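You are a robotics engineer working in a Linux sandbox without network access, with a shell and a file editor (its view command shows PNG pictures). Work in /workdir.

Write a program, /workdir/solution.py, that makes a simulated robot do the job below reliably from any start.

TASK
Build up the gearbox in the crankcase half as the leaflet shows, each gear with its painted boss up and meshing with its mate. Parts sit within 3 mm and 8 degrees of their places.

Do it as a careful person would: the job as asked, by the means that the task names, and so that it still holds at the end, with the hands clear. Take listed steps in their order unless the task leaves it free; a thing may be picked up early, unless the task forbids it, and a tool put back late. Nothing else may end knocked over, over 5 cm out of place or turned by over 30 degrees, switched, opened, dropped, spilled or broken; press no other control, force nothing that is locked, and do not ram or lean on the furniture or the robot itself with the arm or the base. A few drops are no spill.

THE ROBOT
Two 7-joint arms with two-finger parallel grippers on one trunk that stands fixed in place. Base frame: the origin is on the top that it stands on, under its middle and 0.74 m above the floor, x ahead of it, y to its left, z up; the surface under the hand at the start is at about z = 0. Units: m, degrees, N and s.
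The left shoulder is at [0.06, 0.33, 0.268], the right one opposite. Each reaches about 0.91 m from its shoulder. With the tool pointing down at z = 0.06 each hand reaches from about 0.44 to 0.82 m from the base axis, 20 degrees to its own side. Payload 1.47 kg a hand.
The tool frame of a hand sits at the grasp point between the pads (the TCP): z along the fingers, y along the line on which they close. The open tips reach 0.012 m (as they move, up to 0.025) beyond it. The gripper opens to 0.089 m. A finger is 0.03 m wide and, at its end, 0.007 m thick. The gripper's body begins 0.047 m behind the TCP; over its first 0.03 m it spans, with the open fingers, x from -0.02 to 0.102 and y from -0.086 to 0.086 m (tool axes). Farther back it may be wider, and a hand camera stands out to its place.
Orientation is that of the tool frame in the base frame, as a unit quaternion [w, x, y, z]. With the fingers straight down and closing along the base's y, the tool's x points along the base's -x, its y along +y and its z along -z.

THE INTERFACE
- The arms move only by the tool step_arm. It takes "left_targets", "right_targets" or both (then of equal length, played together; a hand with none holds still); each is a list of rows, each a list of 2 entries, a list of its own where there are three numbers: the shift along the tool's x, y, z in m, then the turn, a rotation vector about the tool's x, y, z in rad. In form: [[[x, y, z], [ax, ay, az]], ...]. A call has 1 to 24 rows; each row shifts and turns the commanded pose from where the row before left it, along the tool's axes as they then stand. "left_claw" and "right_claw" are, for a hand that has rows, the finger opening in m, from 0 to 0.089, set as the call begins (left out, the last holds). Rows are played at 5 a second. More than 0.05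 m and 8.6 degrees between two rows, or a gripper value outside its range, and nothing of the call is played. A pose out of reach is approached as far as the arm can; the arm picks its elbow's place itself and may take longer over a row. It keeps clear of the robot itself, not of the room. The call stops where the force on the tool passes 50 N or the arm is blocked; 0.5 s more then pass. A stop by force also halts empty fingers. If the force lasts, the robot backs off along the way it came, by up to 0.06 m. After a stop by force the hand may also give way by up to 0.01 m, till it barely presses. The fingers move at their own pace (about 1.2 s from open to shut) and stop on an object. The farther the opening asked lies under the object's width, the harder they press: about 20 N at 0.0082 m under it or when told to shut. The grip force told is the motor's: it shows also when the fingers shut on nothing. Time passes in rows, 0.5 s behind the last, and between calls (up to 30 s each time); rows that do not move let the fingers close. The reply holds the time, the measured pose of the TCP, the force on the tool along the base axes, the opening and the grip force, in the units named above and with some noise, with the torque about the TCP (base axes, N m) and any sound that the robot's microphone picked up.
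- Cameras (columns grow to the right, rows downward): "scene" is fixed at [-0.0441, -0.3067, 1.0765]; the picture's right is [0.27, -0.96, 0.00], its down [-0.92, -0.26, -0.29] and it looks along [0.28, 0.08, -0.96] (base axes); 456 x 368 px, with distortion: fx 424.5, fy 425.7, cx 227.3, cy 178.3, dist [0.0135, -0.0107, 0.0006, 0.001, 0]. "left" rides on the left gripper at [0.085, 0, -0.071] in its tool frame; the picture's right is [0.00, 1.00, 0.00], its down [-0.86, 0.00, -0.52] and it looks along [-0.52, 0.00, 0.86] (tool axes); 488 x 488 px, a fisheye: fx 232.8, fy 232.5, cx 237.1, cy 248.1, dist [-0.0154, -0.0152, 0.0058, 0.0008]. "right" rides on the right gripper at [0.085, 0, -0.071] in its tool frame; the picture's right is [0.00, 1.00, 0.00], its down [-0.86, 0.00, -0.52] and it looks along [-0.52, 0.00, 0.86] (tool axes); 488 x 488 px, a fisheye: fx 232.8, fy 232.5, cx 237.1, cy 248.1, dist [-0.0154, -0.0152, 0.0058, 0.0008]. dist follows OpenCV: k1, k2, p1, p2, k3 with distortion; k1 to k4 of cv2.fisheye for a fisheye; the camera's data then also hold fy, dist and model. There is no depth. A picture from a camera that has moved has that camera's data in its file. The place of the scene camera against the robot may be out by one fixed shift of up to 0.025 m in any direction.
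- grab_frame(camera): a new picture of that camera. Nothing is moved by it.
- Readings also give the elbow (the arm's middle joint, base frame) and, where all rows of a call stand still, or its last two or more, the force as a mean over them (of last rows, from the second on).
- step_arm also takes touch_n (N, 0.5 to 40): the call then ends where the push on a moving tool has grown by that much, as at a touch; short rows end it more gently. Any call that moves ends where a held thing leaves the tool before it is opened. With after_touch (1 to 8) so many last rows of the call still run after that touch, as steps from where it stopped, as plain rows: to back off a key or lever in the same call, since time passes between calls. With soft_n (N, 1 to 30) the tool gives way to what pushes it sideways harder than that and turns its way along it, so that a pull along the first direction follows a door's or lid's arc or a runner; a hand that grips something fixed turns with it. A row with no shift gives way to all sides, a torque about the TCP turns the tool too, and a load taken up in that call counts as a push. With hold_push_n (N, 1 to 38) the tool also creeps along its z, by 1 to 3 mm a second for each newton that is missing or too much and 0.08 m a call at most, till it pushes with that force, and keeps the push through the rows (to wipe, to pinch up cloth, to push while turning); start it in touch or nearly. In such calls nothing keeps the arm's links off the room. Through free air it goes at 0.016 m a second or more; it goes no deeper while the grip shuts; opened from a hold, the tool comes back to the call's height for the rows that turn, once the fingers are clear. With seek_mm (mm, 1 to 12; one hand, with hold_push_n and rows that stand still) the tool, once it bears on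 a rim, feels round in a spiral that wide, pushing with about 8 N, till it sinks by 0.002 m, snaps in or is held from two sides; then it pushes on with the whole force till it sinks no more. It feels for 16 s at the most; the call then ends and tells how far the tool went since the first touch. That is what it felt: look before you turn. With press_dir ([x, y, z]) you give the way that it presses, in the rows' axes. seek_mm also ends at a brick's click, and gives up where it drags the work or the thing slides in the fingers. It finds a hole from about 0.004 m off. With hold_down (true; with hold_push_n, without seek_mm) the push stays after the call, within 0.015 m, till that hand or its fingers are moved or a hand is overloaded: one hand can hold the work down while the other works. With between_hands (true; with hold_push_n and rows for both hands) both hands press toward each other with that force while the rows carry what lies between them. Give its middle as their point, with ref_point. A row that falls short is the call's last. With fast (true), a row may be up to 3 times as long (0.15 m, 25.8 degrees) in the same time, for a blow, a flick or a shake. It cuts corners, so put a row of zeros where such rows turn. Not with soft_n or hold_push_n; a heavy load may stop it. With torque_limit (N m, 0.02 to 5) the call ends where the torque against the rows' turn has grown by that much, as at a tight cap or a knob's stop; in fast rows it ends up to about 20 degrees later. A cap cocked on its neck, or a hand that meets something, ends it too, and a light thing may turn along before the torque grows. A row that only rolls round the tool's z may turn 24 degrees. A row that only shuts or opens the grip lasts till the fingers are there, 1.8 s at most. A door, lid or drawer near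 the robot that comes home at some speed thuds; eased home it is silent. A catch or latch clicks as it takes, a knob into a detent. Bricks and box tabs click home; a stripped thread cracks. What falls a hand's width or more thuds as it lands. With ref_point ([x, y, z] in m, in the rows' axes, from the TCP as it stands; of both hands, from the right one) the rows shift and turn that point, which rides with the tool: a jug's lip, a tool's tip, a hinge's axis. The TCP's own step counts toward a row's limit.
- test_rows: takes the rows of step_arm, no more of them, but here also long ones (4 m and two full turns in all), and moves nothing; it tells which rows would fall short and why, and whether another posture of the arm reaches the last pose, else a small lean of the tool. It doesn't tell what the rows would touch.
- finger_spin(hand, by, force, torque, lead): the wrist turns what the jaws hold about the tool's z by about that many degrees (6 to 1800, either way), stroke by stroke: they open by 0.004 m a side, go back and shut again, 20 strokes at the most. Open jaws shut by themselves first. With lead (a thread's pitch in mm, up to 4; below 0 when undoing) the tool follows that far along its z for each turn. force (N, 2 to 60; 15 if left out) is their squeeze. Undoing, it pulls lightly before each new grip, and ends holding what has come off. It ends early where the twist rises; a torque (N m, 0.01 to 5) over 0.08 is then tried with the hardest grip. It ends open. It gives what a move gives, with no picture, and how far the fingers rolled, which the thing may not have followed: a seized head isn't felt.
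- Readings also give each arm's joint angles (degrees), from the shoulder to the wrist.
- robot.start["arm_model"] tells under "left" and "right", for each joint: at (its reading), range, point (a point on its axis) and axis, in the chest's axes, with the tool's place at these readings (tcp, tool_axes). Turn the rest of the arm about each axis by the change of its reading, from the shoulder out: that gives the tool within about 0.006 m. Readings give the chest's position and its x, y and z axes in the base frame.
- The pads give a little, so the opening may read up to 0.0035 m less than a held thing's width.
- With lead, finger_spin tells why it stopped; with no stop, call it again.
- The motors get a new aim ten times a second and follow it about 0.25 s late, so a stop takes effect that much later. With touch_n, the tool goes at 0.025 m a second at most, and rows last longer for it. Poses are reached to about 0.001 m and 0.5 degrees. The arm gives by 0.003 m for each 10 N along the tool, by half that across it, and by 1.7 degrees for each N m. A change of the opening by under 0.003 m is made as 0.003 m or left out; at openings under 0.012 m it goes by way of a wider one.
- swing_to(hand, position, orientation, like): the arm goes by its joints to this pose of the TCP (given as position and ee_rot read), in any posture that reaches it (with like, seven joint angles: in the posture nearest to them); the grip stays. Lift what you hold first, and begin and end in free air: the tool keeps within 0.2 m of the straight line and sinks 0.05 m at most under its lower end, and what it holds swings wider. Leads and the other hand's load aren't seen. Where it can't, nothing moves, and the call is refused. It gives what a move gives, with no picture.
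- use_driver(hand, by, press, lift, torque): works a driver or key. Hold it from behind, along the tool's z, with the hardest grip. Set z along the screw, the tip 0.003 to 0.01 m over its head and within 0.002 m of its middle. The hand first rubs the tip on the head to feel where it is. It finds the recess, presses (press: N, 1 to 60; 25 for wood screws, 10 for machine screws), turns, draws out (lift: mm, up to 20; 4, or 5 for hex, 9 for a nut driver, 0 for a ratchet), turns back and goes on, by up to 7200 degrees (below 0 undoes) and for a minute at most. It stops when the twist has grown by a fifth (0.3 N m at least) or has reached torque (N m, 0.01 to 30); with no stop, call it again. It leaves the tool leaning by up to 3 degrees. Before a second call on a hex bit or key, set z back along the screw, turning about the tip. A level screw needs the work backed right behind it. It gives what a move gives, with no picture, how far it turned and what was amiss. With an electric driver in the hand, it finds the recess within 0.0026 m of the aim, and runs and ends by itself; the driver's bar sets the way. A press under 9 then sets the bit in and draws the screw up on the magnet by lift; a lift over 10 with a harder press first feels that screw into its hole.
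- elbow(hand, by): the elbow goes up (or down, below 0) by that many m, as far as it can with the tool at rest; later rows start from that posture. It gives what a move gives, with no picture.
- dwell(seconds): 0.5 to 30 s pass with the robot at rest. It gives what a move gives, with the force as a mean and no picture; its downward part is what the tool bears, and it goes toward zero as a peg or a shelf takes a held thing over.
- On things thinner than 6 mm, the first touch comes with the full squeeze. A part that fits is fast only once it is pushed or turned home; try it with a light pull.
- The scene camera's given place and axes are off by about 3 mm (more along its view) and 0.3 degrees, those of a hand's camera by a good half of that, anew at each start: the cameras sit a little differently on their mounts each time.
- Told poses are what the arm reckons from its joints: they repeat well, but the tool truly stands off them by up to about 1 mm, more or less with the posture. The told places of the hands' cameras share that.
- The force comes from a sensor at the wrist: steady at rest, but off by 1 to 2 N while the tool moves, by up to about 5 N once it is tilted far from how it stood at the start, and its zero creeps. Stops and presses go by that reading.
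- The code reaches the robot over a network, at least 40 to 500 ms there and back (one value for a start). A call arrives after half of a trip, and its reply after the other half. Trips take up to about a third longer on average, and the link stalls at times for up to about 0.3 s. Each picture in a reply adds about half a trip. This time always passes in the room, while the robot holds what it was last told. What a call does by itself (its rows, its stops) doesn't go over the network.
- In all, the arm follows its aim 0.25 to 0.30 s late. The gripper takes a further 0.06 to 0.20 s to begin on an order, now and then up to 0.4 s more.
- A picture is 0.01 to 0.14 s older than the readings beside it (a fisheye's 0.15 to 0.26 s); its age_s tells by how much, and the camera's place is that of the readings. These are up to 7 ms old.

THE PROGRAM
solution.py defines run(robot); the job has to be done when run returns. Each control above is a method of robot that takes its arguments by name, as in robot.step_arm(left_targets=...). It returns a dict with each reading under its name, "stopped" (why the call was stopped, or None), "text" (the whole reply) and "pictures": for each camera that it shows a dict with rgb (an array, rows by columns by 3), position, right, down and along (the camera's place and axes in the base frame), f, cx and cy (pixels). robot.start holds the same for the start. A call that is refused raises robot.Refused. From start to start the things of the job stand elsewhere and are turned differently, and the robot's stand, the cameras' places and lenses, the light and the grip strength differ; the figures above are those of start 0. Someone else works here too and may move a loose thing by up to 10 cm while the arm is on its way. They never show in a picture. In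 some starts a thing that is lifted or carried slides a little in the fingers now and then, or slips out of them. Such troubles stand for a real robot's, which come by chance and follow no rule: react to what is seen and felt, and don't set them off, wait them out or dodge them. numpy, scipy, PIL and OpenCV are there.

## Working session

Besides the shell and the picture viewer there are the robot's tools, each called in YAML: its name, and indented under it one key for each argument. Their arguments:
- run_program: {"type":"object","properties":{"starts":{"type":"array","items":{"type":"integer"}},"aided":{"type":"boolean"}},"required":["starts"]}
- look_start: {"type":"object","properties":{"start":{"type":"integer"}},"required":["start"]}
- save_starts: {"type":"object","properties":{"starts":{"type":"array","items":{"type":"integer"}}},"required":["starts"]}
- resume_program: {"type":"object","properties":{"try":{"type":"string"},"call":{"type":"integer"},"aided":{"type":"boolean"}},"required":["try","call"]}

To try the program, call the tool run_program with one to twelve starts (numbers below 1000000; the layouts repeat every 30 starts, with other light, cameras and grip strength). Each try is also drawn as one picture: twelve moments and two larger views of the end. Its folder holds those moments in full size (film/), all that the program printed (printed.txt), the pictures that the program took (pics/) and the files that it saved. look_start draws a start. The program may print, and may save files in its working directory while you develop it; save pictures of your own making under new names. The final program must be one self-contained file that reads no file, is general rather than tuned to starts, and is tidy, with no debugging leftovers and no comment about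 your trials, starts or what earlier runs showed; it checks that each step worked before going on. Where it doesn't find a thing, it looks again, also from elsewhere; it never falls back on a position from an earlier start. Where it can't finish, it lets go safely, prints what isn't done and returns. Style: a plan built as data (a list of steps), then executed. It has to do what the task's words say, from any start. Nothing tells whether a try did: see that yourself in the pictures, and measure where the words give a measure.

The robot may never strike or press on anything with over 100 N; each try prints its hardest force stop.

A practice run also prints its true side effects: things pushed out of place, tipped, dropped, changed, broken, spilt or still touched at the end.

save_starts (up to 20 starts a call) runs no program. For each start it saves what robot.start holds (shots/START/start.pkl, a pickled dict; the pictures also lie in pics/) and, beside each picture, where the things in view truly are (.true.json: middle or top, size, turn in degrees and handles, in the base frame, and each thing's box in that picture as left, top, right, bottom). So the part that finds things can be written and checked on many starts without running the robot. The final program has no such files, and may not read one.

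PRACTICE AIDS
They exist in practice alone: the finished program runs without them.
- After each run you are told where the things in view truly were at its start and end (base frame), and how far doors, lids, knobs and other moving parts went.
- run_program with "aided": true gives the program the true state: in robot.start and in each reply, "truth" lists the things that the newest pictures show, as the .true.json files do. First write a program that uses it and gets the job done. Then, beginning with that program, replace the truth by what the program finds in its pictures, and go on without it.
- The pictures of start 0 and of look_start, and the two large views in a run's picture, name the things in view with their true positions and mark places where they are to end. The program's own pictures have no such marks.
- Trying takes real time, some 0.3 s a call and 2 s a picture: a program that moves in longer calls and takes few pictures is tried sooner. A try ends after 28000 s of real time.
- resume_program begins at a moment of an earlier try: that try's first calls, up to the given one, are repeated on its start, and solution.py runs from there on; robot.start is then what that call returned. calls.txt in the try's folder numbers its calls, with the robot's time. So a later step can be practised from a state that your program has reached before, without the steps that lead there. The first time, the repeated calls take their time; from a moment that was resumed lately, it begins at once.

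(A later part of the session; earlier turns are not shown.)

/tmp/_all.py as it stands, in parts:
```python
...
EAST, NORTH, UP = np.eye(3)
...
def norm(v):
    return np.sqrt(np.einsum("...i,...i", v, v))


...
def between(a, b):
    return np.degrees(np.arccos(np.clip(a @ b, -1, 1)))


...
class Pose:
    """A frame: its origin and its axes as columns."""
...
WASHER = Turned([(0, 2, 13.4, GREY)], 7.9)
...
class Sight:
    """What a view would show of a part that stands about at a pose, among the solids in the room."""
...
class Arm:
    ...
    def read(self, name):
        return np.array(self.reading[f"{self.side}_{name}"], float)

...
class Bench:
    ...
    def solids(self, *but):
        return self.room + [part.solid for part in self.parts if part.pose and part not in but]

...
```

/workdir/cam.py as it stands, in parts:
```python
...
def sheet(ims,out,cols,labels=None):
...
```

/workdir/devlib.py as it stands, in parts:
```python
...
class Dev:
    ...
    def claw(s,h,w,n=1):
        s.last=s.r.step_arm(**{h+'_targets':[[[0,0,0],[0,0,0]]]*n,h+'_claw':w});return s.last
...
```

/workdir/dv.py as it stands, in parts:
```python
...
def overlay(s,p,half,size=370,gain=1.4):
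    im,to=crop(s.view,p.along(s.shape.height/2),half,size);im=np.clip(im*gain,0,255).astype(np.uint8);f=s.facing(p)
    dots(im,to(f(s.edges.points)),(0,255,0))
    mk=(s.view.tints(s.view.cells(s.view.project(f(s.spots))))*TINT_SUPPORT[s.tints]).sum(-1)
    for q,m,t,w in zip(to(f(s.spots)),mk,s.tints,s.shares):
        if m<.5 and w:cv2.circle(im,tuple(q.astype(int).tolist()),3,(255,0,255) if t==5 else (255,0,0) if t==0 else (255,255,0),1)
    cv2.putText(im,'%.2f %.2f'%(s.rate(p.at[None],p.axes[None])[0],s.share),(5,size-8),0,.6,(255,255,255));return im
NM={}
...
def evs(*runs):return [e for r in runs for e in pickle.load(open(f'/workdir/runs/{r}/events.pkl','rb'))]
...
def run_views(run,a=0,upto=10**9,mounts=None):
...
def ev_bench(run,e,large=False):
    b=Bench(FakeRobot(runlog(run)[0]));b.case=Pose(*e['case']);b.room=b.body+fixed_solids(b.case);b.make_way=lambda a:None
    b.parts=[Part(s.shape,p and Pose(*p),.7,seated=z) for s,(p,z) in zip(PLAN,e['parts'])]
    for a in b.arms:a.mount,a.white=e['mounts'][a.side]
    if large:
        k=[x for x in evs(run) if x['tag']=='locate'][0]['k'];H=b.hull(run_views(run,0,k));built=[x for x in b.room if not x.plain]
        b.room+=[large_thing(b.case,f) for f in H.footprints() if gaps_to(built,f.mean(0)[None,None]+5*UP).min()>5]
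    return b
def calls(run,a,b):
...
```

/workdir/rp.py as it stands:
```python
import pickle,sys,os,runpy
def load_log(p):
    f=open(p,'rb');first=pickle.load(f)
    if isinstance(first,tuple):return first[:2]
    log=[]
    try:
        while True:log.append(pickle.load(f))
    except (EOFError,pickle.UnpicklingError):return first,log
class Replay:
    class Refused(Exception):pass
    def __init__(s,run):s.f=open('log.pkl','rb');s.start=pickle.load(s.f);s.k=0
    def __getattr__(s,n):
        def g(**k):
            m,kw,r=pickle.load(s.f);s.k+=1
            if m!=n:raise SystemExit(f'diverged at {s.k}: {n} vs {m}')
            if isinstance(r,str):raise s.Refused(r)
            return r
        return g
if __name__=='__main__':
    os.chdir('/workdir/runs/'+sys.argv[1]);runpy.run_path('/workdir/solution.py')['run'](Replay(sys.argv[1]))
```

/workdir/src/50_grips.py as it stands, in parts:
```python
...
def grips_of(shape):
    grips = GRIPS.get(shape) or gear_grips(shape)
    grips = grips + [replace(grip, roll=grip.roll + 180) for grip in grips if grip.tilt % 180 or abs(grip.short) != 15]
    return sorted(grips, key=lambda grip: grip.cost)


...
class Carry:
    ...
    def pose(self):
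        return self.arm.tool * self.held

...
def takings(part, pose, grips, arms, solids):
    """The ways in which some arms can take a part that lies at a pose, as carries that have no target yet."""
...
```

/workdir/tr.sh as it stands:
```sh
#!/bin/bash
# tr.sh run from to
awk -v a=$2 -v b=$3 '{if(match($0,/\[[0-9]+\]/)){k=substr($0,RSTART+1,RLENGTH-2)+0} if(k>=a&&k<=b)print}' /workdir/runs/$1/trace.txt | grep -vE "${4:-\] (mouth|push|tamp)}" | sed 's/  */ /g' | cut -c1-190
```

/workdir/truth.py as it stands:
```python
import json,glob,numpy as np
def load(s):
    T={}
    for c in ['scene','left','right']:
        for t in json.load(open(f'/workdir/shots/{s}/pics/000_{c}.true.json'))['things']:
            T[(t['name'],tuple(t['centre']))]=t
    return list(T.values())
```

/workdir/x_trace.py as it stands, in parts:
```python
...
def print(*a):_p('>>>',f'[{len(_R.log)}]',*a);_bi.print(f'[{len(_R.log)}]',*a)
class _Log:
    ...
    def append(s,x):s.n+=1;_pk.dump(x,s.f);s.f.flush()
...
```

```bash
cd /workdir && export OMP_NUM_THREADS=1 OPENBLAS_NUM_THREADS=1 && ./tr.sh 027_start12 360 440; ./tr.sh 027_start16 346 440; cat > _a.py <<'E'
from dv import *
for run,k in (('027_start12',382),('027_start16',370)):
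    E=evs(run);e=[x for x in E if x['k']>k and x['tag']=='inspect'][0]
    b=ev_bench(run,e,True);p=b.parts[e['i']];p.pose=Pose(*e['pose'])
    print(run,b.case.at,[ (NM[q.shape],(q.middle-b.case.at).round(),between(q.pose.axis,UP).round()) for q in b.parts if q.pose and not q.seated])
    for t in takings(p,p.pose,grips_of(WASHER),b.arms,b.solids(p)):
        g=t.grip;print('  ',t.arm.side,g.height,g.tilt,g.short,g.roll,round(t.cost,1))
E
python _a.py
```

```text
== [361] carry t846 thrust washer seat left cost 3.0 grip w27,-5.5,0,15.0,0 at [-70. 253. 21.] lean 0 tilt 0 twist -62>-33
 [365] inspect [ 0.1 -0.3 0. ] tilt 0.0 score 0.83 0.84 was 0.72 true d[ 0.7 -0.4 -0. ] t0
 [368] closed gap 26.7 force 27.8 off [ 0.7 -0.5 0.1]
 [372] held [-0. 0.1 -0.2] tilt 0.1 sc 0.68 true d[-0.2 -0.5 -0.3] t1
 [375] down left 0.0 F [-0.2 0.1 0.7] xy [ 0.4 -1.2]
 [380] seat rise 0 sc 0.65 at0 0.65 share 0.76 true d[-0.3 0.1 -0. ] t0
== [382] carry t890 thrust washer seat right cost 10.6 grip w27,0.9,0,3.0,0 at [-70. 192. 21.] lean 0 tilt 0 twist -81>7
 [387] inspect [-1.4 0.9 0. ] tilt 0.0 score 0.87 0.30 was 0.69 true d[-0.5 -0.3 0. ] t0
>>> [387] lay shaft's thrust washer: it is not where it was
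 [425] changes thrust washer 0.46 [-24. -17. 49.] t90 true d[-24.7 -17. -78.6] t0
>>> [425] lay shaft's thrust washer: no grip on it is in reach
 [427] seat rise -2 sc 0.57 at0 0.57 share 0.76 true d[ 0. -41.9 -0. ] t0
 [430] seat rise -2 sc 0.57 at0 0.57 share 0.76 true d[ 0. -41.9 -0. ] t0
== [432] carry t1031 shift drum seat left cost 0.1 grip w34,48.0,0,15.0,0 at [-30. 187. 58.] lean 0 tilt 0 twist 3>33
 [437] inspect [-0.1 -0.8 0. ] tilt 0.0 score 0.80 0.80 was 0.71 true d[ 0.3 -1.1 0.2] t0
 [440] closed gap 33.5 force 28.3 off [-0. -0.4 -0.9]
 [346] seat rise -1 sc 0.79 at0 0.79 share 0.87 true d[-0.3 0.1 0.1] t0
== [348] carry t704 thrust washer seat left cost 2.3 grip w27,-5.5,0,15.0,0 at [-71. 193. 21.] lean 0 tilt 0 twist -41>-34
 [352] inspect [-0.3 0.1 0. ] tilt 0.0 score 0.81 0.83 was 0.81 true d[0.2 0.4 0. ] t0
 [355] closed gap 26.9 force 28.1 off [-0.3 -0.2 -0.3]
 [359] held [-0.2 -0.2 -0.2] tilt 0.0 sc 0.73 true d[-0.1 0.2 0. ] t0
 [362] down left 0.3 F [-0.6 -0.8 -0.3] xy [-0.3 -0.3]
 [367] seat rise 1 sc 0.65 at0 0.65 share 0.76 true d[ 0.6 0.1 -0. ] t0
== [370] carry t742 thrust washer seat right cost 11.4 grip w27,0.9,0,3.0,180 at [-71. 253. 21.] lean 0 tilt 0 twist 97>-71
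 [376] inspect [ 0.1 -0.4 0. ] tilt 0.0 score 0.79 0.75 was 0.76 true d[0.4 0.1 0. ] t0
 [379] closed gap 25.0 force 0.1 off [-0.3 0.1 -1. ]
>>> [381] lay shaft's thrust washer: the fingers did not close on it
 [419] changes thrust washer 0.49 [-25. -19. 49.] t90 true d[-23.9 -19.3 -78.6] t0
>>> [419] lay shaft's thrust washer: no grip on it is in reach
 [421] seat rise -2 sc 0.59 at0 0.59 share 0.76 true d[ 0.7 -41.9 -0. ] t0
 [424] seat rise -3 sc 0.57 at0 0.57 share 0.76 true d[ 0.7 -41.9 -0. ] t0
== [427] carry t874 shift drum seat left cost 0.0 grip w34,48.0,0,15.0,0 at [-42. 247. 58.] lean 0 tilt 0 twist -0>32
 [431] inspect [-0. -0. -0.] tilt 0.0 score 0.79 0.80 was 0.70 true d[0.2 0.2 0.1] t0
 [434] closed gap 33.9 force 28.1 off [0. 0.1 0.8]
 [438] held [ 0.3 0.1 -0.8] tilt 0.3 sc 0.55 true d[ 0.1 -0.1 0.6] t1
027_start12 [318.73  -2.88   0.  ] [('thrust washer', array([-71., 193.,  21.]), np.float64(0.0)), ('shift drum', array([-30., 187.,  58.]), np.float64(0.0)), ('kick start spindle', array([ 94., 339.,  64.]), np.float64(0.0)), ('dowel', array([ -92., -172.,   22.]), np.float64(0.0)), ('dowel', array([  35., -280.,   22.]), np.float64(0.0)), ('oil strainer', array([-125., -228.,   29.]), np.float64(0.0))]
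   left 0.9 20 1.5 0 11.5
   left 0.9 20 1.5 180 10.5
   left 0.9 10 2 0 12.4
   right 0.9 10 2 0 11.2
   left 0.9 10 2 180 10.5
   right 0.9 10 2 180 10.0
   left 0.9 0 3 0 9.6
   right 0.9 0 3 0 9.7
   left 0.9 0 15 0 11.5
   right 0.9 0 15 0 11.1
   left 0.9 0 3 180 10.0
   right 0.9 0 3 180 10.2
027_start16 [369.62 -52.91   0.  ] [('thrust washer', array([-71., 253.,  21.]), np.float64(0.0)), ('shift drum', array([-42., 247.,  58.]), np.float64(0.0)), ('kick start spindle', array([211., 287.,  14.]), np.float64(90.0)), ('dowel', array([  50., -308.,   22.]), np.float64(0.0)), ('dowel', array([-130., -163.,   22.]), np.float64(0.0)), ('oil strainer', array([-126., -227.,   29.]), np.float64(0.0))]
   left 0.9 0 3 0 11.4
   right 0.9 0 3 0 11.4
   left 0.9 0 15 0 13.5
   right 0.9 0 15 0 11.9
   left 0.9 0 3 180 12.0
   right 0.9 0 3 180 10.7
```

```bash
cd /workdir && export OMP_NUM_THREADS=1 OPENBLAS_NUM_THREADS=1 && cat > _a.py <<'E'
from dv import *
calls('027_start16',371,381)
ims=[]
for run,k in (('027_start12',382),('027_start16',370)):
    E=evs(run);e=[x for x in E if x['k']>k and x['tag']=='inspect'][0]
    b=ev_bench(run,e);p=b.parts[e['i']];pose=Pose(*e['pose'])
    for v in run_views(run,k,e['k']):
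        s=Sight(WASHER,pose,v,b.solids(p));ims.append(overlay(s,pose,50));ims.append(np.uint8(np.clip(v.rgb[60:430,60:430],0,255)))
sheet(ims,'a',4)
E
python _a.py
```

```text
371 r 24 t747 [446.2  18.9 240.4] lean 0 side 56 F [-0.2  0.   0.5] M [ 0.02 -0.05  0.01] gap 33.1 J [ 22  10  21 104  -4  67 -11]  
372 r 10 t750 [297.8 201.  175.9] lean 0 side 84 F [ 0.2 -0.1  0.1] M [0.03 0.01 0.  ] gap 33.1 J [ 41  27  30  94 -15  63  -8]  
373 grab_frame 
374 elbow 
375 r 17 t756 [286.5 203.9  68.7] lean 0 side 164 F [ 0.1 -0.1  0.4] M [0.03 0.   0.  ] gap 33.1 J [ 50  34  19 100 -14  49 -88] {'right_claw': 0.0318} 
376 grab_frame 
377 r 1 t757 [287.8 203.9  54.8] lean 0 side 164 F [ 0.  -0.1  0.6] M [ 0.04 -0.01  0.02] gap 33.1 J [ 50  35  19 101 -14  47 -88]  
378 r 3 t758 [286.6 203.8  45.1] lean 0 side 164 F [0.  0.3 1.7] M [ 0.04 -0.05  0.01] gap 26.5 J [ 51  36  18 101 -16  46 -86] {'touch_n': 4} stopped in row 3 (right hand): the force on the tool changed
379 r 3 t760 [287.2 203.5  47. ] lean 0 side 164 F [-0.1  0.6  3. ] M [ 0.02 -0.03  0.01] gap 25.0 J [ 51  35  19 101 -15  46 -87] {'right_claw': 0.0248} 
380 r 3 t761 [286.9 202.9  44.9] lean 0 side 164 F [-0.1  0.1  0.5] M [ 0.03 -0.04  0.01] gap 32.0 J [ 51  36  19 101 -15  46 -87] {'right_claw': 0.0318} 
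381 r 3 t763 [286.3 203.4  68.8] lean 0 side 164 F [-0.1 -0.2  0.1] M [ 0.03 -0.03  0.01] gap 32.0 J [ 50  33  20 100 -14  49 -87]  
```

View /workdir/v/a.png

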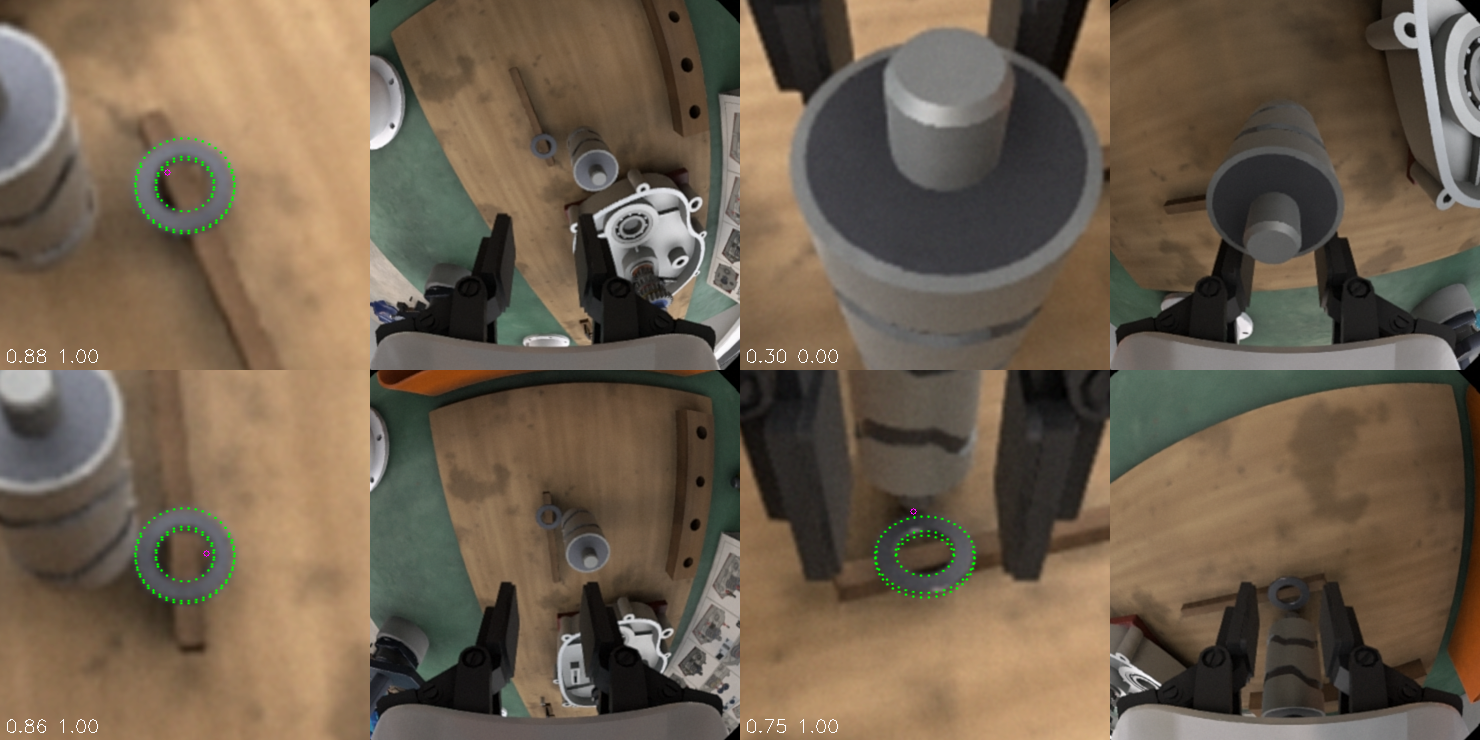

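```bash
cd /workdir && export OMP_NUM_THREADS=1 OPENBLAS_NUM_THREADS=1 && cat > _a.py <<'E'
import glob,numpy as np
from rp import load_log
for f in sorted(glob.glob('runs/02[0-7]_*/log.pkl')):
    try:start,log=load_log(f)
    except Exception as e:continue
    st=start;claw={'left':.089,'right':.089}
    for k,(n,kw,r) in enumerate(log):
        if isinstance(r,str) or 'left_position' not in r or n=='grab_frame':continue
        for s in('left','right'):
            if s+'_claw' in kw:claw[s]=kw[s+'_claw']
            elif abs(r[s+'_finger_gap']-st[s+'_finger_gap'])>.002:
                print(f.split('/')[1],k+1,n,s,'claw %.1f gap %.1f>%.1f force %.1f>%.1f'%(claw[s]*1e3,st[s+'_finger_gap']*1e3,r[s+'_finger_gap']*1e3,st[s+'_finger_force'],r[s+'_finger_force']),'z %.1f'%(r[s+'_position'][2]*1e3),r[s+'_contact_force'],kw.get('touch_n'),(r['stopped'] or '')[:20]) if st[s+'_finger_force']<5 else None
        st=r
    del log
E
python _a.py
```

```text
021_start2 57 step_arm right claw 20.0 gap 20.1>16.0 force 0.1>3.0 z 86.1 [-3.9, -4.3, 16.6] None 
021_start2 58 step_arm right claw 20.0 gap 16.0>20.1 force 3.0>0.0 z 106.7 [-0.3, 0.1, -0.3] None 
023_start17 61 step_arm right claw 20.0 gap 19.9>25.2 force 0.1>1.5 z 84.7 [0.3, -4.0, 13.1] None 
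023_start17 62 step_arm right claw 20.0 gap 25.2>19.7 force 1.5>0.0 z 107.3 [-0.1, 0.1, -0.5] None stopped in row 1 (ri
024_start5 84 step_arm left claw 20.0 gap 19.9>22.0 force 0.6>0.8 z 85.1 [-1.4, 4.1, 16.0] None 
024_start5 85 step_arm left claw 20.0 gap 22.0>19.9 force 0.8>0.1 z 109.2 [0.0, 0.1, 0.2] None 
025_start0 89 step_arm right claw 20.0 gap 20.0>22.1 force 0.0>4.0 z 85.8 [-7.1, -0.4, 19.0] None 
025_start0 90 step_arm right claw 20.0 gap 22.1>20.0 force 4.0>0.0 z 108.1 [0.1, 0.1, 0.0] None stopped in row 1 (ri
027_start11 92 step_arm right claw 20.0 gap 20.0>14.5 force 0.1>1.9 z 85.2 [-3.2, -4.6, 16.9] None 
027_start11 93 step_arm right claw 20.0 gap 14.5>19.5 force 1.9>0.1 z 108.0 [0.1, 0.0, -0.1] None 
027_start16 378 step_arm right claw 31.8 gap 33.1>26.5 force 0.0>0.4 z 45.1 [0.0, 0.3, 1.7] 4 stopped in row 3 (ri
027_start18 138 step_arm right claw 20.0 gap 20.0>11.6 force 0.1>3.6 z 85.9 [-3.6, -5.5, 16.9] None 
027_start18 139 step_arm right claw 20.0 gap 11.6>20.0 force 3.6>0.1 z 108.1 [0.1, 0.0, -0.5] None 
```

```bash
cd /workdir && export OMP_NUM_THREADS=1 OPENBLAS_NUM_THREADS=1 && ./tr.sh 027_start13 95 330 'zzz' | head -70; grep -h "\] changes" runs/02[3-7]*/trace.txt | sed 's/  */ /g' | cut -c1-170
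```

```text
 [96] down left 5.2 F [-0.5 0.5 0.4] xy [ 0.3 -0. ]
 ! 98 stopped in row 6 (left hand): it sank and bears again, or is held from two sides; the commanded pose is now th
 [98] seek left 1.9 F [0. 0.3 0.5] xy [0.2 0.5]
 [102] tamp [ 0.72 -0.15 0.21]
 [103] tamp [ 1.32 -0.85 0.21]
 [106] seat rise 0 sc 0.72 at0 0.72 share 0.56 true d[-0.3 -0.3 -0.5] t0
== [109] carry t249 main shaft seat right cost 0.0 grip w15,64.0,0,15.0,0 at [ 59. 177. 64.] lean 0 tilt 0 twist 2>-5
 [115] inspect [0. 0.9 0. ] tilt 0.0 score 0.71 0.68 was 0.77 true d[-0.3 -0.7 -0.4] t0
 [118] closed gap 14.7 force 27.8 off [-0.1 0.5 0.1]
 [123] held [ 0.9 -0.2 24.4] tilt 0.8 sc 0.43 true d[1.6 0.3 1.5] t0
 [123] mouth [-0.06 0.12 0. ] [0. 0. 0.]
 [126] down left 23.8 F [-0.4 0.1 -2.4] xy [-0.9 0.3]
 [128] seek left 23.2 F [ 1. -1. 2.8] xy [-1.3 -1.1]
 [129] push left 23.1 F [ 0.5 -1. 6.5] xy [-1.2 -0.3]
 [130] held [-8.2 0.3 14.1] tilt 10.4 sc 0.52 true d[ -4.9 -2.2 -13.3] t3
 [134] seat rise 22 sc 0.22 at0 0.17 share 0.90 true d[-49.3 -27.3 22.6] t92
 [136] seat rise -3 sc 0.20 at0 0.20 share 0.90 true d[-49.3 -27.3 22.6] t92
 [138] seat rise 24 sc 0.24 at0 0.23 share 0.90 true d[-49.3 -27.3 22.6] t92
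>>> [138] main shaft: it is not to be seen at its seat
 [140] seat rise 22 sc 0.23 at0 0.21 share 0.90 true d[-49.3 -27.3 22.6] t92
 [142] seat rise 21 sc 0.22 at0 0.18 share 0.90 true d[-49.3 -27.3 22.6] t92
 [144] seat rise -3 sc 0.32 at0 0.32 share 0.90 true d[-49.3 -27.3 22.6] t92
 [182] changes main shaft 0.44 [62. 26. 40.] t56 true d[ 12.8 -1.4 -26.8] t92
== [183] carry t422 main shaft ASIDE [-130. 328. 12.] t0 right cost 9.8 grip w15,39.2,40,18.8,180 at [62. 26. 40.] lean 18 tilt 56 twist -1>33
 [186] review main shaft 0.43/0.44
 [188] inspect [-5.5 -4.5 -6.2] tilt 90.0 score 0.36 0.29 was 0.44 true d[ 7.3 -5.9 -33. ] t92
>>> [188] main shaft: it lies otherwise than it seemed
== [189] carry t466 main shaft ASIDE [-86. 159. 26.] t90 right cost 12.5 grip w15,-24.6,85,-0.8,0 at [57. 21. 34.] lean 21 tilt 90 twist 12>-27
 [193] inspect [7.8 0.6 0. ] tilt 90.0 score 0.34 0.25 was 0.36 true d[ 15.2 -5.3 -33. ] t92
>>> [193] main shaft: it lies otherwise than it seemed
== [194] carry t486 main shaft ASIDE [-84. 352. 26.] t90 right cost 11.3 grip w15,14.0,275,5.8,180 at [64. 22. 34.] lean 21 tilt 90 twist 10>-34
 [198] inspect [-3.9 12.7 1.6] tilt 87.2 score 0.33 0.31 was 0.34 true d[ 11.2 7.4 -31.4] t92
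>>> [198] main shaft: it lies otherwise than it seemed
== [199] carry t510 main shaft ASIDE [-84. 350. 26.] t90 right cost 10.7 grip w15,-14.2,90,-4.8,0 at [60. 35. 36.] lean 3 tilt 87 twist -4>-34
 [201] review main shaft 0.31/0.33
 [203] inspect [ 1.5 1.7 -1.6] tilt 90.0 score 0.31 0.29 was 0.33 true d[ 12.7 9.1 -33. ] t92
 [206] closed gap 0.0 force 22.6 off [0.5 0.9 1.6]
>>> [208] main shaft: the fingers did not close on it
 [247] changes main shaft 0.49 [48. 27. 67.] t93 true d[-0.6 -0.5 -0.1] t92
== [250] carry t666 main shaft seat left cost 4.8 grip w15,48.0,45,14.7,0 at [48. 27. 67.] lean 49 tilt 93 twist -122>83
 [253] review main shaft 0.47/0.49
 [256] inspect [ 0.2 0.8 -1. ] tilt 92.3 score 0.49 0.59 was 0.49 true d[-0.4 0.3 -1.1] t92
 [259] closed gap 15.2 force 27.9 off [-0.3 0.4 -0.7]
 [264] held [-1. -0. -0.1] tilt 1.6 sc 0.51 true d[-0.7 -1.1 0.3] t1
 [264] mouth [ 0.26 -0.48 -0. ] [0. 0. 0.]
 [267] down left 0.7 F [-0.1 -0.1 -2. ] xy [ 0.4 -0.6]
 [268] push left 0.5 F [-1.2 0.7 4.8] xy [-0. -1.8]
 [272] seat rise 0 sc 0.50 at0 0.50 share 0.90 true d[-0.3 -0.3 -0.4] t0
== [275] carry t725 lay shaft seat right cost 0.1 grip w15,64.0,0,15.0,0 at [ 92. 238. 64.] lean 0 tilt 0 twist -5>31
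 [281] inspect [-0.3 -0. -0. ] tilt 0.0 score 0.77 0.78 was 0.77 true d[-0.1 -0.5 -1.3] t0
 [284] closed gap 14.7 force 27.3 off [ 0.7 -0.1 -0.1]
 [288] held [ 0. 0.1 -1. ] tilt 0.1 sc 0.63 true d[-0.4 -0.5 0.4] t0
 [288] mouth [-0.05 -0.08 -0. ] [0. 0. 0.]
 [291] down left 0.0 F [-0.2 -0.3 0.1] xy [0.7 0.1]
 [292] push left 0.0 F [-2.6 -1.4 6.9] xy [0.6 0. ]
 [296] seat rise -1 sc 0.64 at0 0.64 share 0.86 true d[-0.3 -0.3 -0.4] t0
== [297] carry t768 white lay gear seat right cost 1.2 grip w24,9.3,0,15.0,0 at [ 79. -227. 20.] lean 0 tilt 0 twist -4>-89
 [301] inspect [ 0.2 0.2 -0. ] tilt 0.0 score 0.99 0.94 was 0.85 true d[-0.1 -0.2 0.1] t0
 [304] closed gap 23.9 force 28.1 off [-0.6 -0.3 0.9]
 [308] held [ 0.1 -0.1 -0.4] tilt 0.3 sc 0.83 true d[ 0.5 -0.2 -0.2] t0
 [308] mouth [ 0.06 0.14 -0. ] [ 0.52 -0.06 0. ]
>>> [312] white lay gear: it slipped out of the fingers
 [314] seat rise -3 sc 0.66 at0 0.66 share 0.81 true d[-0.3 -0.3 0.1] t0
 [316] seat rise -3 sc 0.64 at0 0.64 share 0.81 true d[-0.3 -0.3 0.1] t0
== [317] carry t800 red main gear seat right cost 0.0 grip w24,9.8,0,15.0,0 at [ 14. 188. 20.] lean 0 tilt 0 twist -0>25
 [322] inspect [-0.2 0.1 -0. ] tilt 0.0 score 0.80 0.83 was 0.77 true d[-0.3 -0.4 0.1] t0
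 [325] closed gap 23.9 force 28.1 off [ 0.1 0.6 -0.2]
 [329] held [0.1 0.1 0.1] tilt 0.1 sc 0.77 true d[-0.5 0. -0.7] t0
 [329] mouth [-0.07 0.02 -0. ] [0.71 0.17 0. ]
 [91] changes bearing 0.50 [-151. 53. 17.] t0 true d[-0.2 0.5 -0.5] t0
 [198] changes main shaft 0.47 [30. 35. 88.] t0 true d[-0.4 -0.3 -0.4] t0
 [446] changes dowel 0.62 [ -31. -245. 22.] t180 
 [314] changes blue lay gear 0.73 [ 17. -239. 20.] t0 true d[-0.8 -0.4 0.1] t0
 [301] changes blue lay gear 0.82 [ -10. -237. 20.] t0 true d[-0.1 -0.5 0.1] t0
 [468] changes dowel 0.62 [-192. -164. 6.] t110 
 [126] changes bearing 0.72 [-253. 54. 5.] t180 true d[ 2.1 0.1 -0.5] t0
 [267] changes red main gear 0.47 [ 15. 186. 20.] t0 true d[ 0.6 -1. 0.1] t0
 [357] changes yellow main gear 0.64 [ 16. 262. 20.] t0 true d[ 0.4 -1.1 0.1] t0
 [463] changes blue main gear 0.71 [ -9. 339. 20.] t0 true d[0.9 0.2 0.1] t0
 [510] changes blue main gear 0.68 [-10. 338. 20.] t0 true d[1.1 0.1 0.1] t0
 [581] changes blue lay gear 0.71 [ 18. -295. 20.] t0 true d[-0.1 -0.8 0.1] t0
 [301] changes blue main gear 0.74 [-49. 55. 44.] t180 true d[-1.1 -0.4 -1.9] t171
 [484] changes kick start spindle 0.63 [ 3. 278. 26.] t90 true d[ 0.2 -0.4 -0. ] t90
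 [534] changes kick start spindle 0.65 [ 24. 283. 26.] t90 true d[ 0.3 -0.6 -0. ] t90
 [86] changes bearing 0.58 [-306. -118. 5.] t0 true d[ 1.2 -1.8 -0.5] t0
 [425] changes thrust washer 0.46 [-24. -17. 49.] t90 true d[-24.7 -17. -78.6] t0
 [182] changes main shaft 0.44 [62. 26. 40.] t56 true d[ 12.8 -1.4 -26.8] t92
 [247] changes main shaft 0.49 [48. 27. 67.] t93 true d[-0.6 -0.5 -0.1] t92
 [602] changes dowel 0.57 [-113. -157. 22.] t0 
 [652] changes dowel 0.58 [-113. -157. 22.] t0 
 [228] changes red lay gear 0.60 [ 135. -328. 17.] t21 true d[ 0.8 0.1 -0.5] t22
 [419] changes thrust washer 0.49 [-25. -19. 49.] t90 true d[-23.9 -19.3 -78.6] t0
 [112] changes bearing 0.65 [-317. -102. 5.] t180 true d[ 0.3 0.1 -0.5] t0
 [267] changes MISSING yellow lay gear true d[ 10.9 204.6 -20. ] t0
 [345] changes MISSING blue main gear true d[ -32.1 -348.4 -20. ] t0
 [609] changes oil strainer 0.85 [ 5. 192. 14.] t90 true d[-0.2 0.4 -0.5] t90
 [109] changes bearing 0.70 [-123. 261. 17.] t180 true d[-0.4 -0.9 -0.5] t0
```

```bash
cd /workdir && ./tr.sh 027_start6 560 760 'zzz' | head -60; echo; ./tr.sh 027_start10 425 620 'zzz' | head -50
```

```text
 [561] held [2.1 0.2 3.8] tilt 1.0 sc 0.77 true d[ 1. -0.2 -2.2] t9
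== [570] carry t1086 oil strainer seat left cost 1.4 grip w44,25.0,0,15.0,0 at [ 6. 208. 29.] lean 0 tilt 0 twist -65>59
 [574] inspect [-1.8 0.9 -5.8] tilt 12.1 score 0.39 0.22 was 0.85 true d[-1.2 17.5 8.2] t90
>>> [574] oil strainer: it is not where it was
 [609] changes oil strainer 0.85 [ 5. 192. 14.] t90 true d[-0.2 0.4 -0.5] t90
== [611] carry t1179 oil strainer ASIDE [ 3. -229. 15.] t90 left cost 5.1 grip w44,20.0,90,-1.6,0 at [ 5. 192. 14.] lean 0 tilt 90 twist -65>-27
 [615] inspect [-0.1 0.5 0. ] tilt 90.0 score 0.89 0.90 was 0.85 true d[-0.3 0.9 -0.5] t90
 [618] closed gap 44.0 force 23.0 off [-0.6 -1.2 1.2]
 [622] held [ 0.2 -0. -0.1] tilt 0.3 sc 0.89 true d[-0.3 0.5 0.4] t90
== [630] carry t1215 oil strainer ASIDE [ 3. -302. 12.] t0 right cost 6.5 grip w44,5.0,45,19.6,0 at [ 3. -212. 15.] lean 45 tilt 90 twist 106>-56
 [634] inspect [ 0.4 -1.2 -0. ] tilt 90.0 score 0.89 0.88 was 0.89 true d[ 0.6 -0.6 -0.5] t90
 [637] closed gap 44.0 force 22.5 off [ 0.4 -0.3 1.3]
 [642] held [ 0.1 0.3 -0.1] tilt 1.4 sc 0.64 true d[-0.5 -0.5 0.6] t0
== [648] carry t1246 oil strainer seat right cost 1.6 grip w44,25.0,0,15.0,0 at [ 3. -302. 29.] lean 0 tilt 0 twist 85>-58
 [652] inspect [0.2 0.7 0. ] tilt 0.0 score 0.77 0.69 was 0.89 true d[0.9 0.3 0. ] t0
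 [655] closed gap 44.0 force 22.3 off [0.2 1. 0.1]
 [659] held [-0.3 0.2 -0.5] tilt 0.2 sc 0.82 true d[ 0.6 -0.7 0.7] t1
 [659] mouth [-0.15 -0.54 0. ] [0. 0. 0.]
 [662] down left 12.3 F [-0.4 1. -0.5] xy [-0.3 -0.1]
 ! 664 stopped in row 6 (right hand): it sank and bears again, or is held from two sides; the commanded pose is now t
 [664] seek left 3.4 F [-0.4 1.3 0.4] xy [-0.1 -0.8]
 [665] push left 1.2 F [-2. -0.2 5. ] xy [-0.1 -0.3]
 [670] seat rise -3 sc 0.61 at0 0.61 share 0.66 true d[ 0.8 -0. -0. ] t0
>>> [673] The gearbox is built up.
>>> [673] sim 1298 cpu 110 mem 298

== [425] carry t890 shift drum seat left cost 0.0 grip w34,48.0,0,15.0,0 at [141. 277. 46.] lean 0 tilt 0 twist -2>33
 [429] inspect [-0.1 0.8 0. ] tilt 0.0 score 0.78 0.73 was 0.80 true d[ 0.1 -0.7 0.1] t0
 [432] closed gap 34.0 force 22.9 off [ 0.5 -0.1 0.1]
 [436] held [ 0.5 0.1 -1. ] tilt 0.6 sc 0.57 true d[ 0.3 -0.7 0. ] t1
 [436] mouth [ 0.31 -0.17 -0. ] [0. 0. 0.]
 [439] down left 16.3 F [ 0.4 -0.3 -2.1] xy [ 0.1 -0.3]
 [441] push left 0.8 F [-1.3 3.1 5.6] xy [ 0.4 -0.2]
 [445] seat rise 1 sc 0.57 at0 0.57 share 0.98 true d[-0.2 0.2 0.1] t0
== [446] carry t931 kick start spindle seat left cost 0.4 grip w14,54.0,0,15.0,0 at [-46. 262. 56.] lean 0 tilt 0 twist -4>-15
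 [448] review kick start spindle 0.21/0.64
>>> [448] kick start spindle: something is not where it was
 [484] changes kick start spindle 0.63 [ 3. 278. 26.] t90 true d[ 0.2 -0.4 -0. ] t90
== [486] carry t1049 kick start spindle seat left cost 3.9 grip w14,54.0,45,10.0,180 at [ 3. 278. 26.] lean 45 tilt 90 twist 17>66
 [490] inspect [0. 0. 0.] tilt 90.0 score 0.59 0.48 was 0.63 true d[ 0.2 -0.4 -0. ] t90
 [493] closed gap 13.6 force 22.9 off [-0.2 -0.4 0.4]
 ! 496 stopped in row 4 (left hand): the held thing left the tool; the commanded pose is now the measured one
>>> [497] kick start spindle: it slipped out of the fingers
 [534] changes kick start spindle 0.65 [ 24. 283. 26.] t90 true d[ 0.3 -0.6 -0. ] t90
== [536] carry t1183 kick start spindle seat left cost 6.3 grip w14,54.0,90,-10.0,180 at [ 24. 283. 26.] lean 0 tilt 90 twist 28>97
 [540] inspect [-0.2 0.5 0. ] tilt 90.0 score 0.69 0.69 was 0.65 true d[ 0.2 -0. 0. ] t90
 [543] closed gap 13.6 force 23.0 off [ 0.3 0.2 -0. ]
 [548] held [ 0. -0. -0.3] tilt 0.2 sc 0.37 true d[-0.5 0.8 -0.1] t0
>>> [548] kick start spindle: it cannot be made out in the fingers
 [552] held [ 0. 0.1 -0.3] tilt 0.4 sc 0.39 true d[-0.6 0.3 0.3] t0
 test: right hand would fall short: row 9, 10 (row 9: the arm would meet the other arm; short by 0.073 m and 0.0 degrees; another posture of the arm reaches the last pose)
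== [562] carry t1231 kick start spindle seat left cost 0.1 grip w14,54.0,0,15.0,0 at [-131. -76. 56.] lean 0 tilt 0 twist 15>-15
 [568] inspect [-0.6 -0.7 -0. ] tilt 0.0 score 0.69 0.68 was 0.69 true d[-0.6 0.5 0.2] t0
 [571] closed gap 13.9 force 22.6 off [-0. 1. 0.2]
 [576] held [ 0.3 0.2 -0.7] tilt 0.7 sc 0.58 true d[-0.5 -0.5 1. ] t0
 [576] mouth [ 0.03 -0.74 0. ] [0. 0. 0.]
 [579] down left 1.2 F [ 0.3 -0.1 0.7] xy [-0.1 -1. ]
 [580] push left 1.2 F [-0.9 1.6 5.1] xy [-0. -1.]
 [585] seat rise 0 sc 0.57 at0 0.57 share 0.95 true d[-0.6 -0.5 0.2] t0
== [588] carry t1285 dowel seat right cost 3.5 grip w10,12.0,0,15.0,0 at [ -55. -288. 22.] lean 0 tilt 0 twist 2>4
 [592] inspect [ 0.1 0.4 -0. ] tilt 0.0 score 0.78 0.80 was 0.65 
 [595] closed gap 9.5 force 22.8 off [ 0.2 -0.1 0.1]
 [599] held [ 0. -0.2 -1. ] tilt 0.1 sc 0.54 
 [599] mouth [-0.66 -0.12 0. ] [0. 0. 0.]
 [602] down left 4.1 F [ 2.1 0.8 -0.3] xy [-0.5 0. ]
 [603] push left 0.7 F [ 0.7 -1. 6.7] xy [-0.4 0.5]
 [607] seat rise -1 sc 0.57 at0 0.57 share 0.72 
== [608] carry t1319 dowel seat right cost 5.3 grip w10,9.8,0,6.0,180 at [ -98. -205. 22.] lean 0 tilt 0 twist -23>73
 [612] inspect [0.2 0.1 0. ] tilt 0.0 score 0.77 0.81 was 0.68 
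 [615] closed gap 9.5 force 22.8 off [ 0.6 0.3 -0. ]
 [619] held [ 0.2 -0.1 1.2] tilt 0.2 sc 0.60 
 [619] mouth [ 0.73 -0.24 0. ] [0. 0. 0.]
```

```bash
cd /workdir && export OMP_NUM_THREADS=1 OPENBLAS_NUM_THREADS=1 && cat > t_moved.py <<'E'
"for each run: where the truth of a thing changed between two pictures though it was not carried"
import sys,glob,numpy as np
from rp import load_log
for run in sys.argv[1:]:
    start,log=load_log(f'runs/{run}/log.pkl');seen={};E=[]
    tr=open(f'runs/{run}/trace.txt').read().split('\n')
    car=[(int(l.split('[')[1].split(']')[0]),l.split('carry t')[1]) for l in tr if l.startswith('==')]
    for k,(n,kw,r) in enumerate(log):
        if n!='grab_frame' or not r.get('truth'):continue
        by={}
        for t in r['truth']:by.setdefault(t['name'],[]).append(t)
        for nm,ts in by.items():
            for t in ts:
                c=1000*np.array(t['centre']);old=seen.setdefault(nm,[])
                m=min(old,key=lambda o:np.linalg.norm(o[1]-c),default=None)
                if m is not None and np.linalg.norm(m[1]-c)<3:m[0]=k+1;continue
                if m is not None and k>30:
                    k0=max(o[0] for o in old) if nm not in('shaft bearing','thrust washer','dowel') else m[0]
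                    busy=[x for i,(a,x) in enumerate(car) if a<=k+1 and (i+1==len(car) or car[i+1][0]>=k0)]
                    if not any(all(w in x for w in nm.replace('marked ','').replace('shaft bearing','bearing').split()) for x in busy):print(run,nm,'between',k0,k+1,m[1].round(),'>',c.round(),'tilt',t['tilt'],[x[:40] for x in busy])
                old.append([k+1,c])
E
python t_moved.py $(cd runs; ls -d 027*)
```

```text
027_start10 kick start spindle between 409 416 [273. 259.  56.] > [322. 275.  26.] tilt 90 ['858 thrust washer seat left cost 11.1 gr']
```

```bash
cd /workdir && export OMP_NUM_THREADS=1 OPENBLAS_NUM_THREADS=1 && ./tr.sh 027_start10 400 424 zzz; cat > _a.py <<'E'
from dv import *
calls('027_start10',403,416)
E
python _a.py
```

```text
 [400] push left 0.6 F [0. 0.1 2.7] xy [ 0.3 -0.8]
 [404] seat rise -1 sc 0.61 at0 0.61 share 0.76 true d[-0.2 -0.3 -0. ] t0
== [405] carry t858 thrust washer seat left cost 11.1 grip w27,0.9,0,3.0,180 at [-71. 253. 21.] lean 0 tilt 0 twist -103>0
 [409] inspect [ 0.1 -0.1 0. ] tilt 0.0 score 0.73 0.70 was 0.73 true d[-0.2 -0.8 0. ] t0
 [412] closed gap 26.9 force 17.2 off [ 0. -0.7 0.8]
 [416] held [ 0. 0.1 -2.9] tilt 0.1 sc 0.64 true d[ 0.7 -1.7 1.3] t8
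 [416] mouth [ 0.4 -0.6 -0. ] [0.07 0.39 0. ]
>>> [420] lay shaft's thrust washer: it slipped out of the fingers
 [422] seat rise 0 sc 0.54 at0 0.54 share 0.76 true d[-0.3 -0.3 -0. ] t0
 [424] seat rise 0 sc 0.55 at0 0.55 share 0.76 true d[-0.3 -0.3 -0. ] t0
403 l 5 t858 [320.9 -28.3 188.5] lean 0 side -85 F [ 0.3 -0.3  0.1] M [0.02 0.08 0.04] gap 35.7 J [ 44  -2   9 126   1  56 -32]  
404 grab_frame 
405 test_rows every row is in reach
406 l 12 t862 [257.7 245.6 174.3] lean 0 side -50 F [ 0.5 -0.1  0.1] M [-0.01  0.1   0.03] gap 35.7 J [ 26 -54  -3 167  -2  67 -25]  
407 grab_frame 
408 l 16 t867 [240.2 239.9  68.6] lean 0 side -129 F [ 0.  -0.4  0. ] M [0.04 0.02 0.04] gap 31.6 J [ 42 -45 -26 180 -26  45 -87] {'left_claw': 0.0318} 
409 grab_frame 
410 l 1 t869 [239.9 239.7  54.9] lean 0 side -129 F [ 0.6 -0.6  0.2] M [0.05 0.11 0.03] gap 31.6 J [ 42 -40 -26 181 -27  40 -86]  
411 l 3 t870 [240.5 239.7  44.9] lean 0 side -130 F [-0.8  0.   1.6] M [0.03 0.01 0.02] gap 31.6 J [ 46 -37 -32 181 -33  37 -84] {'touch_n': 4} stopped in row 3 (left hand): the force on the tool changed 
412 l 3 t872 [240.7 239.5  45.2] lean 0 side -130 F [ 0.1 -0.7  0.4] M [0.07 0.05 0.03] gap 26.9 J [ 46 -37 -32 181 -33  37 -83] {'left_claw': 0.0248} 
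413 l 5 t874 [239.9 239.6  69.8] lean 0 side -130 F [ 0.1 -0.5 -0.1] M [0.03 0.04 0.03] gap 26.9 J [ 46 -46 -30 180 -30  47 -84] {'touch_n': 10} 
414 test_rows every row is in reach
415 l 17 t879 [308.5 -30.3 186.7] lean 0 side -55 F [ 0.3 -0.5  0.1] M [0.05 0.09 0.03] gap 26.9 J [ 52  -3   4 128   0  55   0]  
416 grab_frame 
```

```bash
cd /workdir && ./tr.sh 027_start6 515 562 'zzz' | head -60; grep -h "^==" runs/027*/trace.txt | awk '{for(i=1;i<=NF;i++)if($i=="cost"&&$(i+1)>4.5)print}' | sed 's/  */ /g' | cut -c1-170
```

```text
 [516] push left 0.8 F [-1.4 -2.1 7.7] xy [0.1 0.5]
 [521] seat rise -1 sc 0.53 at0 0.53 share 0.72 
== [522] carry t1004 dowel seat right cost 5.6 grip w10,9.8,15,4.0,0 at [-159. -196. 22.] lean 15 tilt 0 twist -19>-55
 [526] inspect [-0.8 -0.9 0. ] tilt 0.0 score 0.75 0.77 was 0.65 
 [529] closed gap 10.1 force 22.7 off [-0.5 -0. 0.1]
 [533] held [-0.3 0.4 0.1] tilt 0.1 sc 0.83 
 [533] mouth [-0.34 -0.34 0. ] [0. 0. 0.]
 [536] down left -0.2 F [-0.9 -0.2 0.6] xy [-0.5 0.2]
 [537] push left -0.3 F [-3. -1.6 6.6] xy [-0.5 0.1]
 [542] seat rise 0 sc 0.48 at0 0.48 share 0.72 
 [544] seat rise 0 sc 0.55 at0 0.55 share 0.72 
== [545] carry t1039 oil strainer seat right cost 5.6 grip w44,19.0,25,3.0,0 at [-127. -226. 29.] lean 25 tilt 0 twist -23>107
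 [549] inspect [ 0.2 -0.8 -0. ] tilt 0.0 score 0.85 0.88 was 0.77 true d[ 0. -0.2 0. ] t0
 [552] closed gap 44.0 force 23.0 off [ 0.7 -0.6 0.5]
 [557] held [1. 0.2 6.8] tilt 12.4 sc 0.70 true d[ 1.6 -0.4 -1.2] t4
>>> [557] oil strainer: it has shifted too far in the fingers
 [561] held [2.1 0.2 3.8] tilt 1.0 sc 0.77 true d[ 1. -0.2 -2.2] t9
== [381] carry t646 dowel seat right cost 5.8 grip w10,9.8,15,4.0,0 at [-234. -204. 10.] lean 15 tilt 0 twist -2>-14
== [302] carry t630 blue main gear ASIDE [ 5. 208. 28.] t180 right cost 9.5 grip w49,-2.4,165,-27.9,0 at [-49. 55. 44.] lean 15 tilt 180 twist -57>9
== [323] carry t707 blue main gear ASIDE [ 1. -117. 235.] t90 left cost 6.7 grip w49,9.0,180,-15.0,0 at [ 5. 208. 20.] lean 0 tilt 180 twist -3>-4
== [405] carry t858 thrust washer seat left cost 11.1 grip w27,0.9,0,3.0,180 at [-71. 253. 21.] lean 0 tilt 0 twist -103>0
== [536] carry t1183 kick start spindle seat left cost 6.3 grip w14,54.0,90,-10.0,180 at [ 24. 283. 26.] lean 0 tilt 90 twist 28>97
== [608] carry t1319 dowel seat right cost 5.3 grip w10,9.8,0,6.0,180 at [ -98. -205. 22.] lean 0 tilt 0 twist -23>73
== [629] carry t1356 oil strainer seat right cost 5.6 grip w44,19.0,25,3.0,0 at [-127. -226. 29.] lean 25 tilt 0 twist -23>107
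== [382] carry t890 thrust washer seat right cost 10.6 grip w27,0.9,0,3.0,0 at [-70. 192. 21.] lean 0 tilt 0 twist -81>7
== [531] carry t1251 oil strainer seat right cost 5.6 grip w44,19.0,25,3.0,0 at [-125. -228. 29.] lean 25 tilt 0 twist -23>108
== [183] carry t422 main shaft ASIDE [-130. 328. 12.] t0 right cost 9.8 grip w15,39.2,40,18.8,180 at [62. 26. 40.] lean 18 tilt 56 twist -1>33
== [189] carry t466 main shaft ASIDE [-86. 159. 26.] t90 right cost 12.5 grip w15,-24.6,85,-0.8,0 at [57. 21. 34.] lean 21 tilt 90 twist 12>-27
== [194] carry t486 main shaft ASIDE [-84. 352. 26.] t90 right cost 11.3 grip w15,14.0,275,5.8,180 at [64. 22. 34.] lean 21 tilt 90 twist 10>-34
== [199] carry t510 main shaft ASIDE [-84. 350. 26.] t90 right cost 10.7 grip w15,-14.2,90,-4.8,0 at [60. 35. 36.] lean 3 tilt 87 twist -4>-34
== [250] carry t666 main shaft seat left cost 4.8 grip w15,48.0,45,14.7,0 at [48. 27. 67.] lean 49 tilt 93 twist -122>83
== [603] carry t1370 dowel seat right cost 4.8 grip w10,12.0,0,15.0,0 at [-113. -157. 22.] lean 0 tilt 0 twist -3>-51
== [653] carry t1511 dowel seat right cost 5.2 grip w10,12.0,0,15.0,0 at [-113. -157. 22.] lean 0 tilt 0 twist 0>-51
== [417] carry t753 dowel seat right cost 6.4 grip w10,9.8,15,4.0,0 at [-190. -159. 10.] lean 15 tilt 0 twist -42>-50
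== [390] carry t792 dowel seat right cost 5.0 grip w10,12.0,0,15.0,0 at [-126. -302. 22.] lean 0 tilt 0 twist 1>-84
== [370] carry t742 thrust washer seat right cost 11.4 grip w27,0.9,0,3.0,180 at [-71. 253. 21.] lean 0 tilt 0 twist 97>-71
== [447] carry t908 kick start spindle seat left cost 5.8 grip w14,54.0,90,-10.0,180 at [211. 287. 14.] lean 0 tilt 90 twist 14>80
== [357] carry t717 thrust washer seat left cost 9.7 grip w27,0.9,45,0.9,180 at [-71. 253. 21.] lean 45 tilt 0 twist 113>-47
== [451] carry t885 dowel seat right cost 7.8 grip w10,9.8,15,4.0,0 at [-127. -352. 22.] lean 15 tilt 0 twist -1>-55
== [472] carry t920 oil strainer seat right cost 5.6 grip w44,19.0,25,3.0,0 at [-126. -227. 29.] lean 25 tilt 0 twist -23>107
== [253] carry t488 kick start spindle ASIDE [ 49. 269. 26.] t90 left cost 6.5 grip w28,19.0,90,-5.0,0 at [ 17. 356. 26.] lean 20 tilt 90 twist 20>21
== [314] carry t584 thrust washer seat right cost 4.6 grip w27,-5.5,0,15.0,0 at [-71. 253. 21.] lean 0 tilt 0 twist 40>43
== [396] carry t719 kick start spindle seat right cost 5.4 grip w14,54.0,60,4.0,0 at [ 5. 268. 26.] lean 30 tilt 90 twist -73>-40
== [440] carry t795 dowel seat right cost 5.7 grip w10,9.8,15,4.0,0 at [-177. -208. 22.] lean 15 tilt 0 twist 3>-43
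== [522] carry t1004 dowel seat right cost 5.6 grip w10,9.8,15,4.0,0 at [-159. -196. 22.] lean 15 tilt 0 twist -19>-55
== [545] carry t1039 oil strainer seat right cost 5.6 grip w44,19.0,25,3.0,0 at [-127. -226. 29.] lean 25 tilt 0 twist -23>107
== [611] carry t1179 oil strainer ASIDE [ 3. -229. 15.] t90 left cost 5.1 grip w44,20.0,90,-1.6,0 at [ 5. 192. 14.] lean 0 tilt 90 twist -65>-27
== [630] carry t1215 oil strainer ASIDE [ 3. -302. 12.] t0 right cost 6.5 grip w44,5.0,45,19.6,0 at [ 3. -212. 15.] lean 45 tilt 90 twist 106>-56
== [70] carry t160 bearing seat left cost 5.2 grip w34,3.0,15,5.0,0 at [-115. 335. 17.] lean 15 tilt 0 twist -14>-29
== [111] carry t255 bearing seat left cost 4.6 grip w34,3.0,15,5.0,0 at [-123. 261. 17.] lean 15 tilt 0 twist -2>-29
== [197] carry t394 kick start spindle ASIDE [ 80. -212. 12.] t0 left cost 8.0 grip w14,54.0,60,4.0,180 at [ -8. 172. 26.] lean 30 tilt 90 twist 16>29
== [452] carry t829 dowel ASIDE [ -30. -211. 17.] t90 right cost 9.8 grip w10,37.1,245,-9.8,180 at [-192. -173. 6.] lean 3 tilt 112 twist -66>-23
== [458] carry t852 dowel seat left cost 9.8 grip w10,12.5,90,-4.1,180 at [-191. -172. 5.] lean 0 tilt 90 twist -97>46
```

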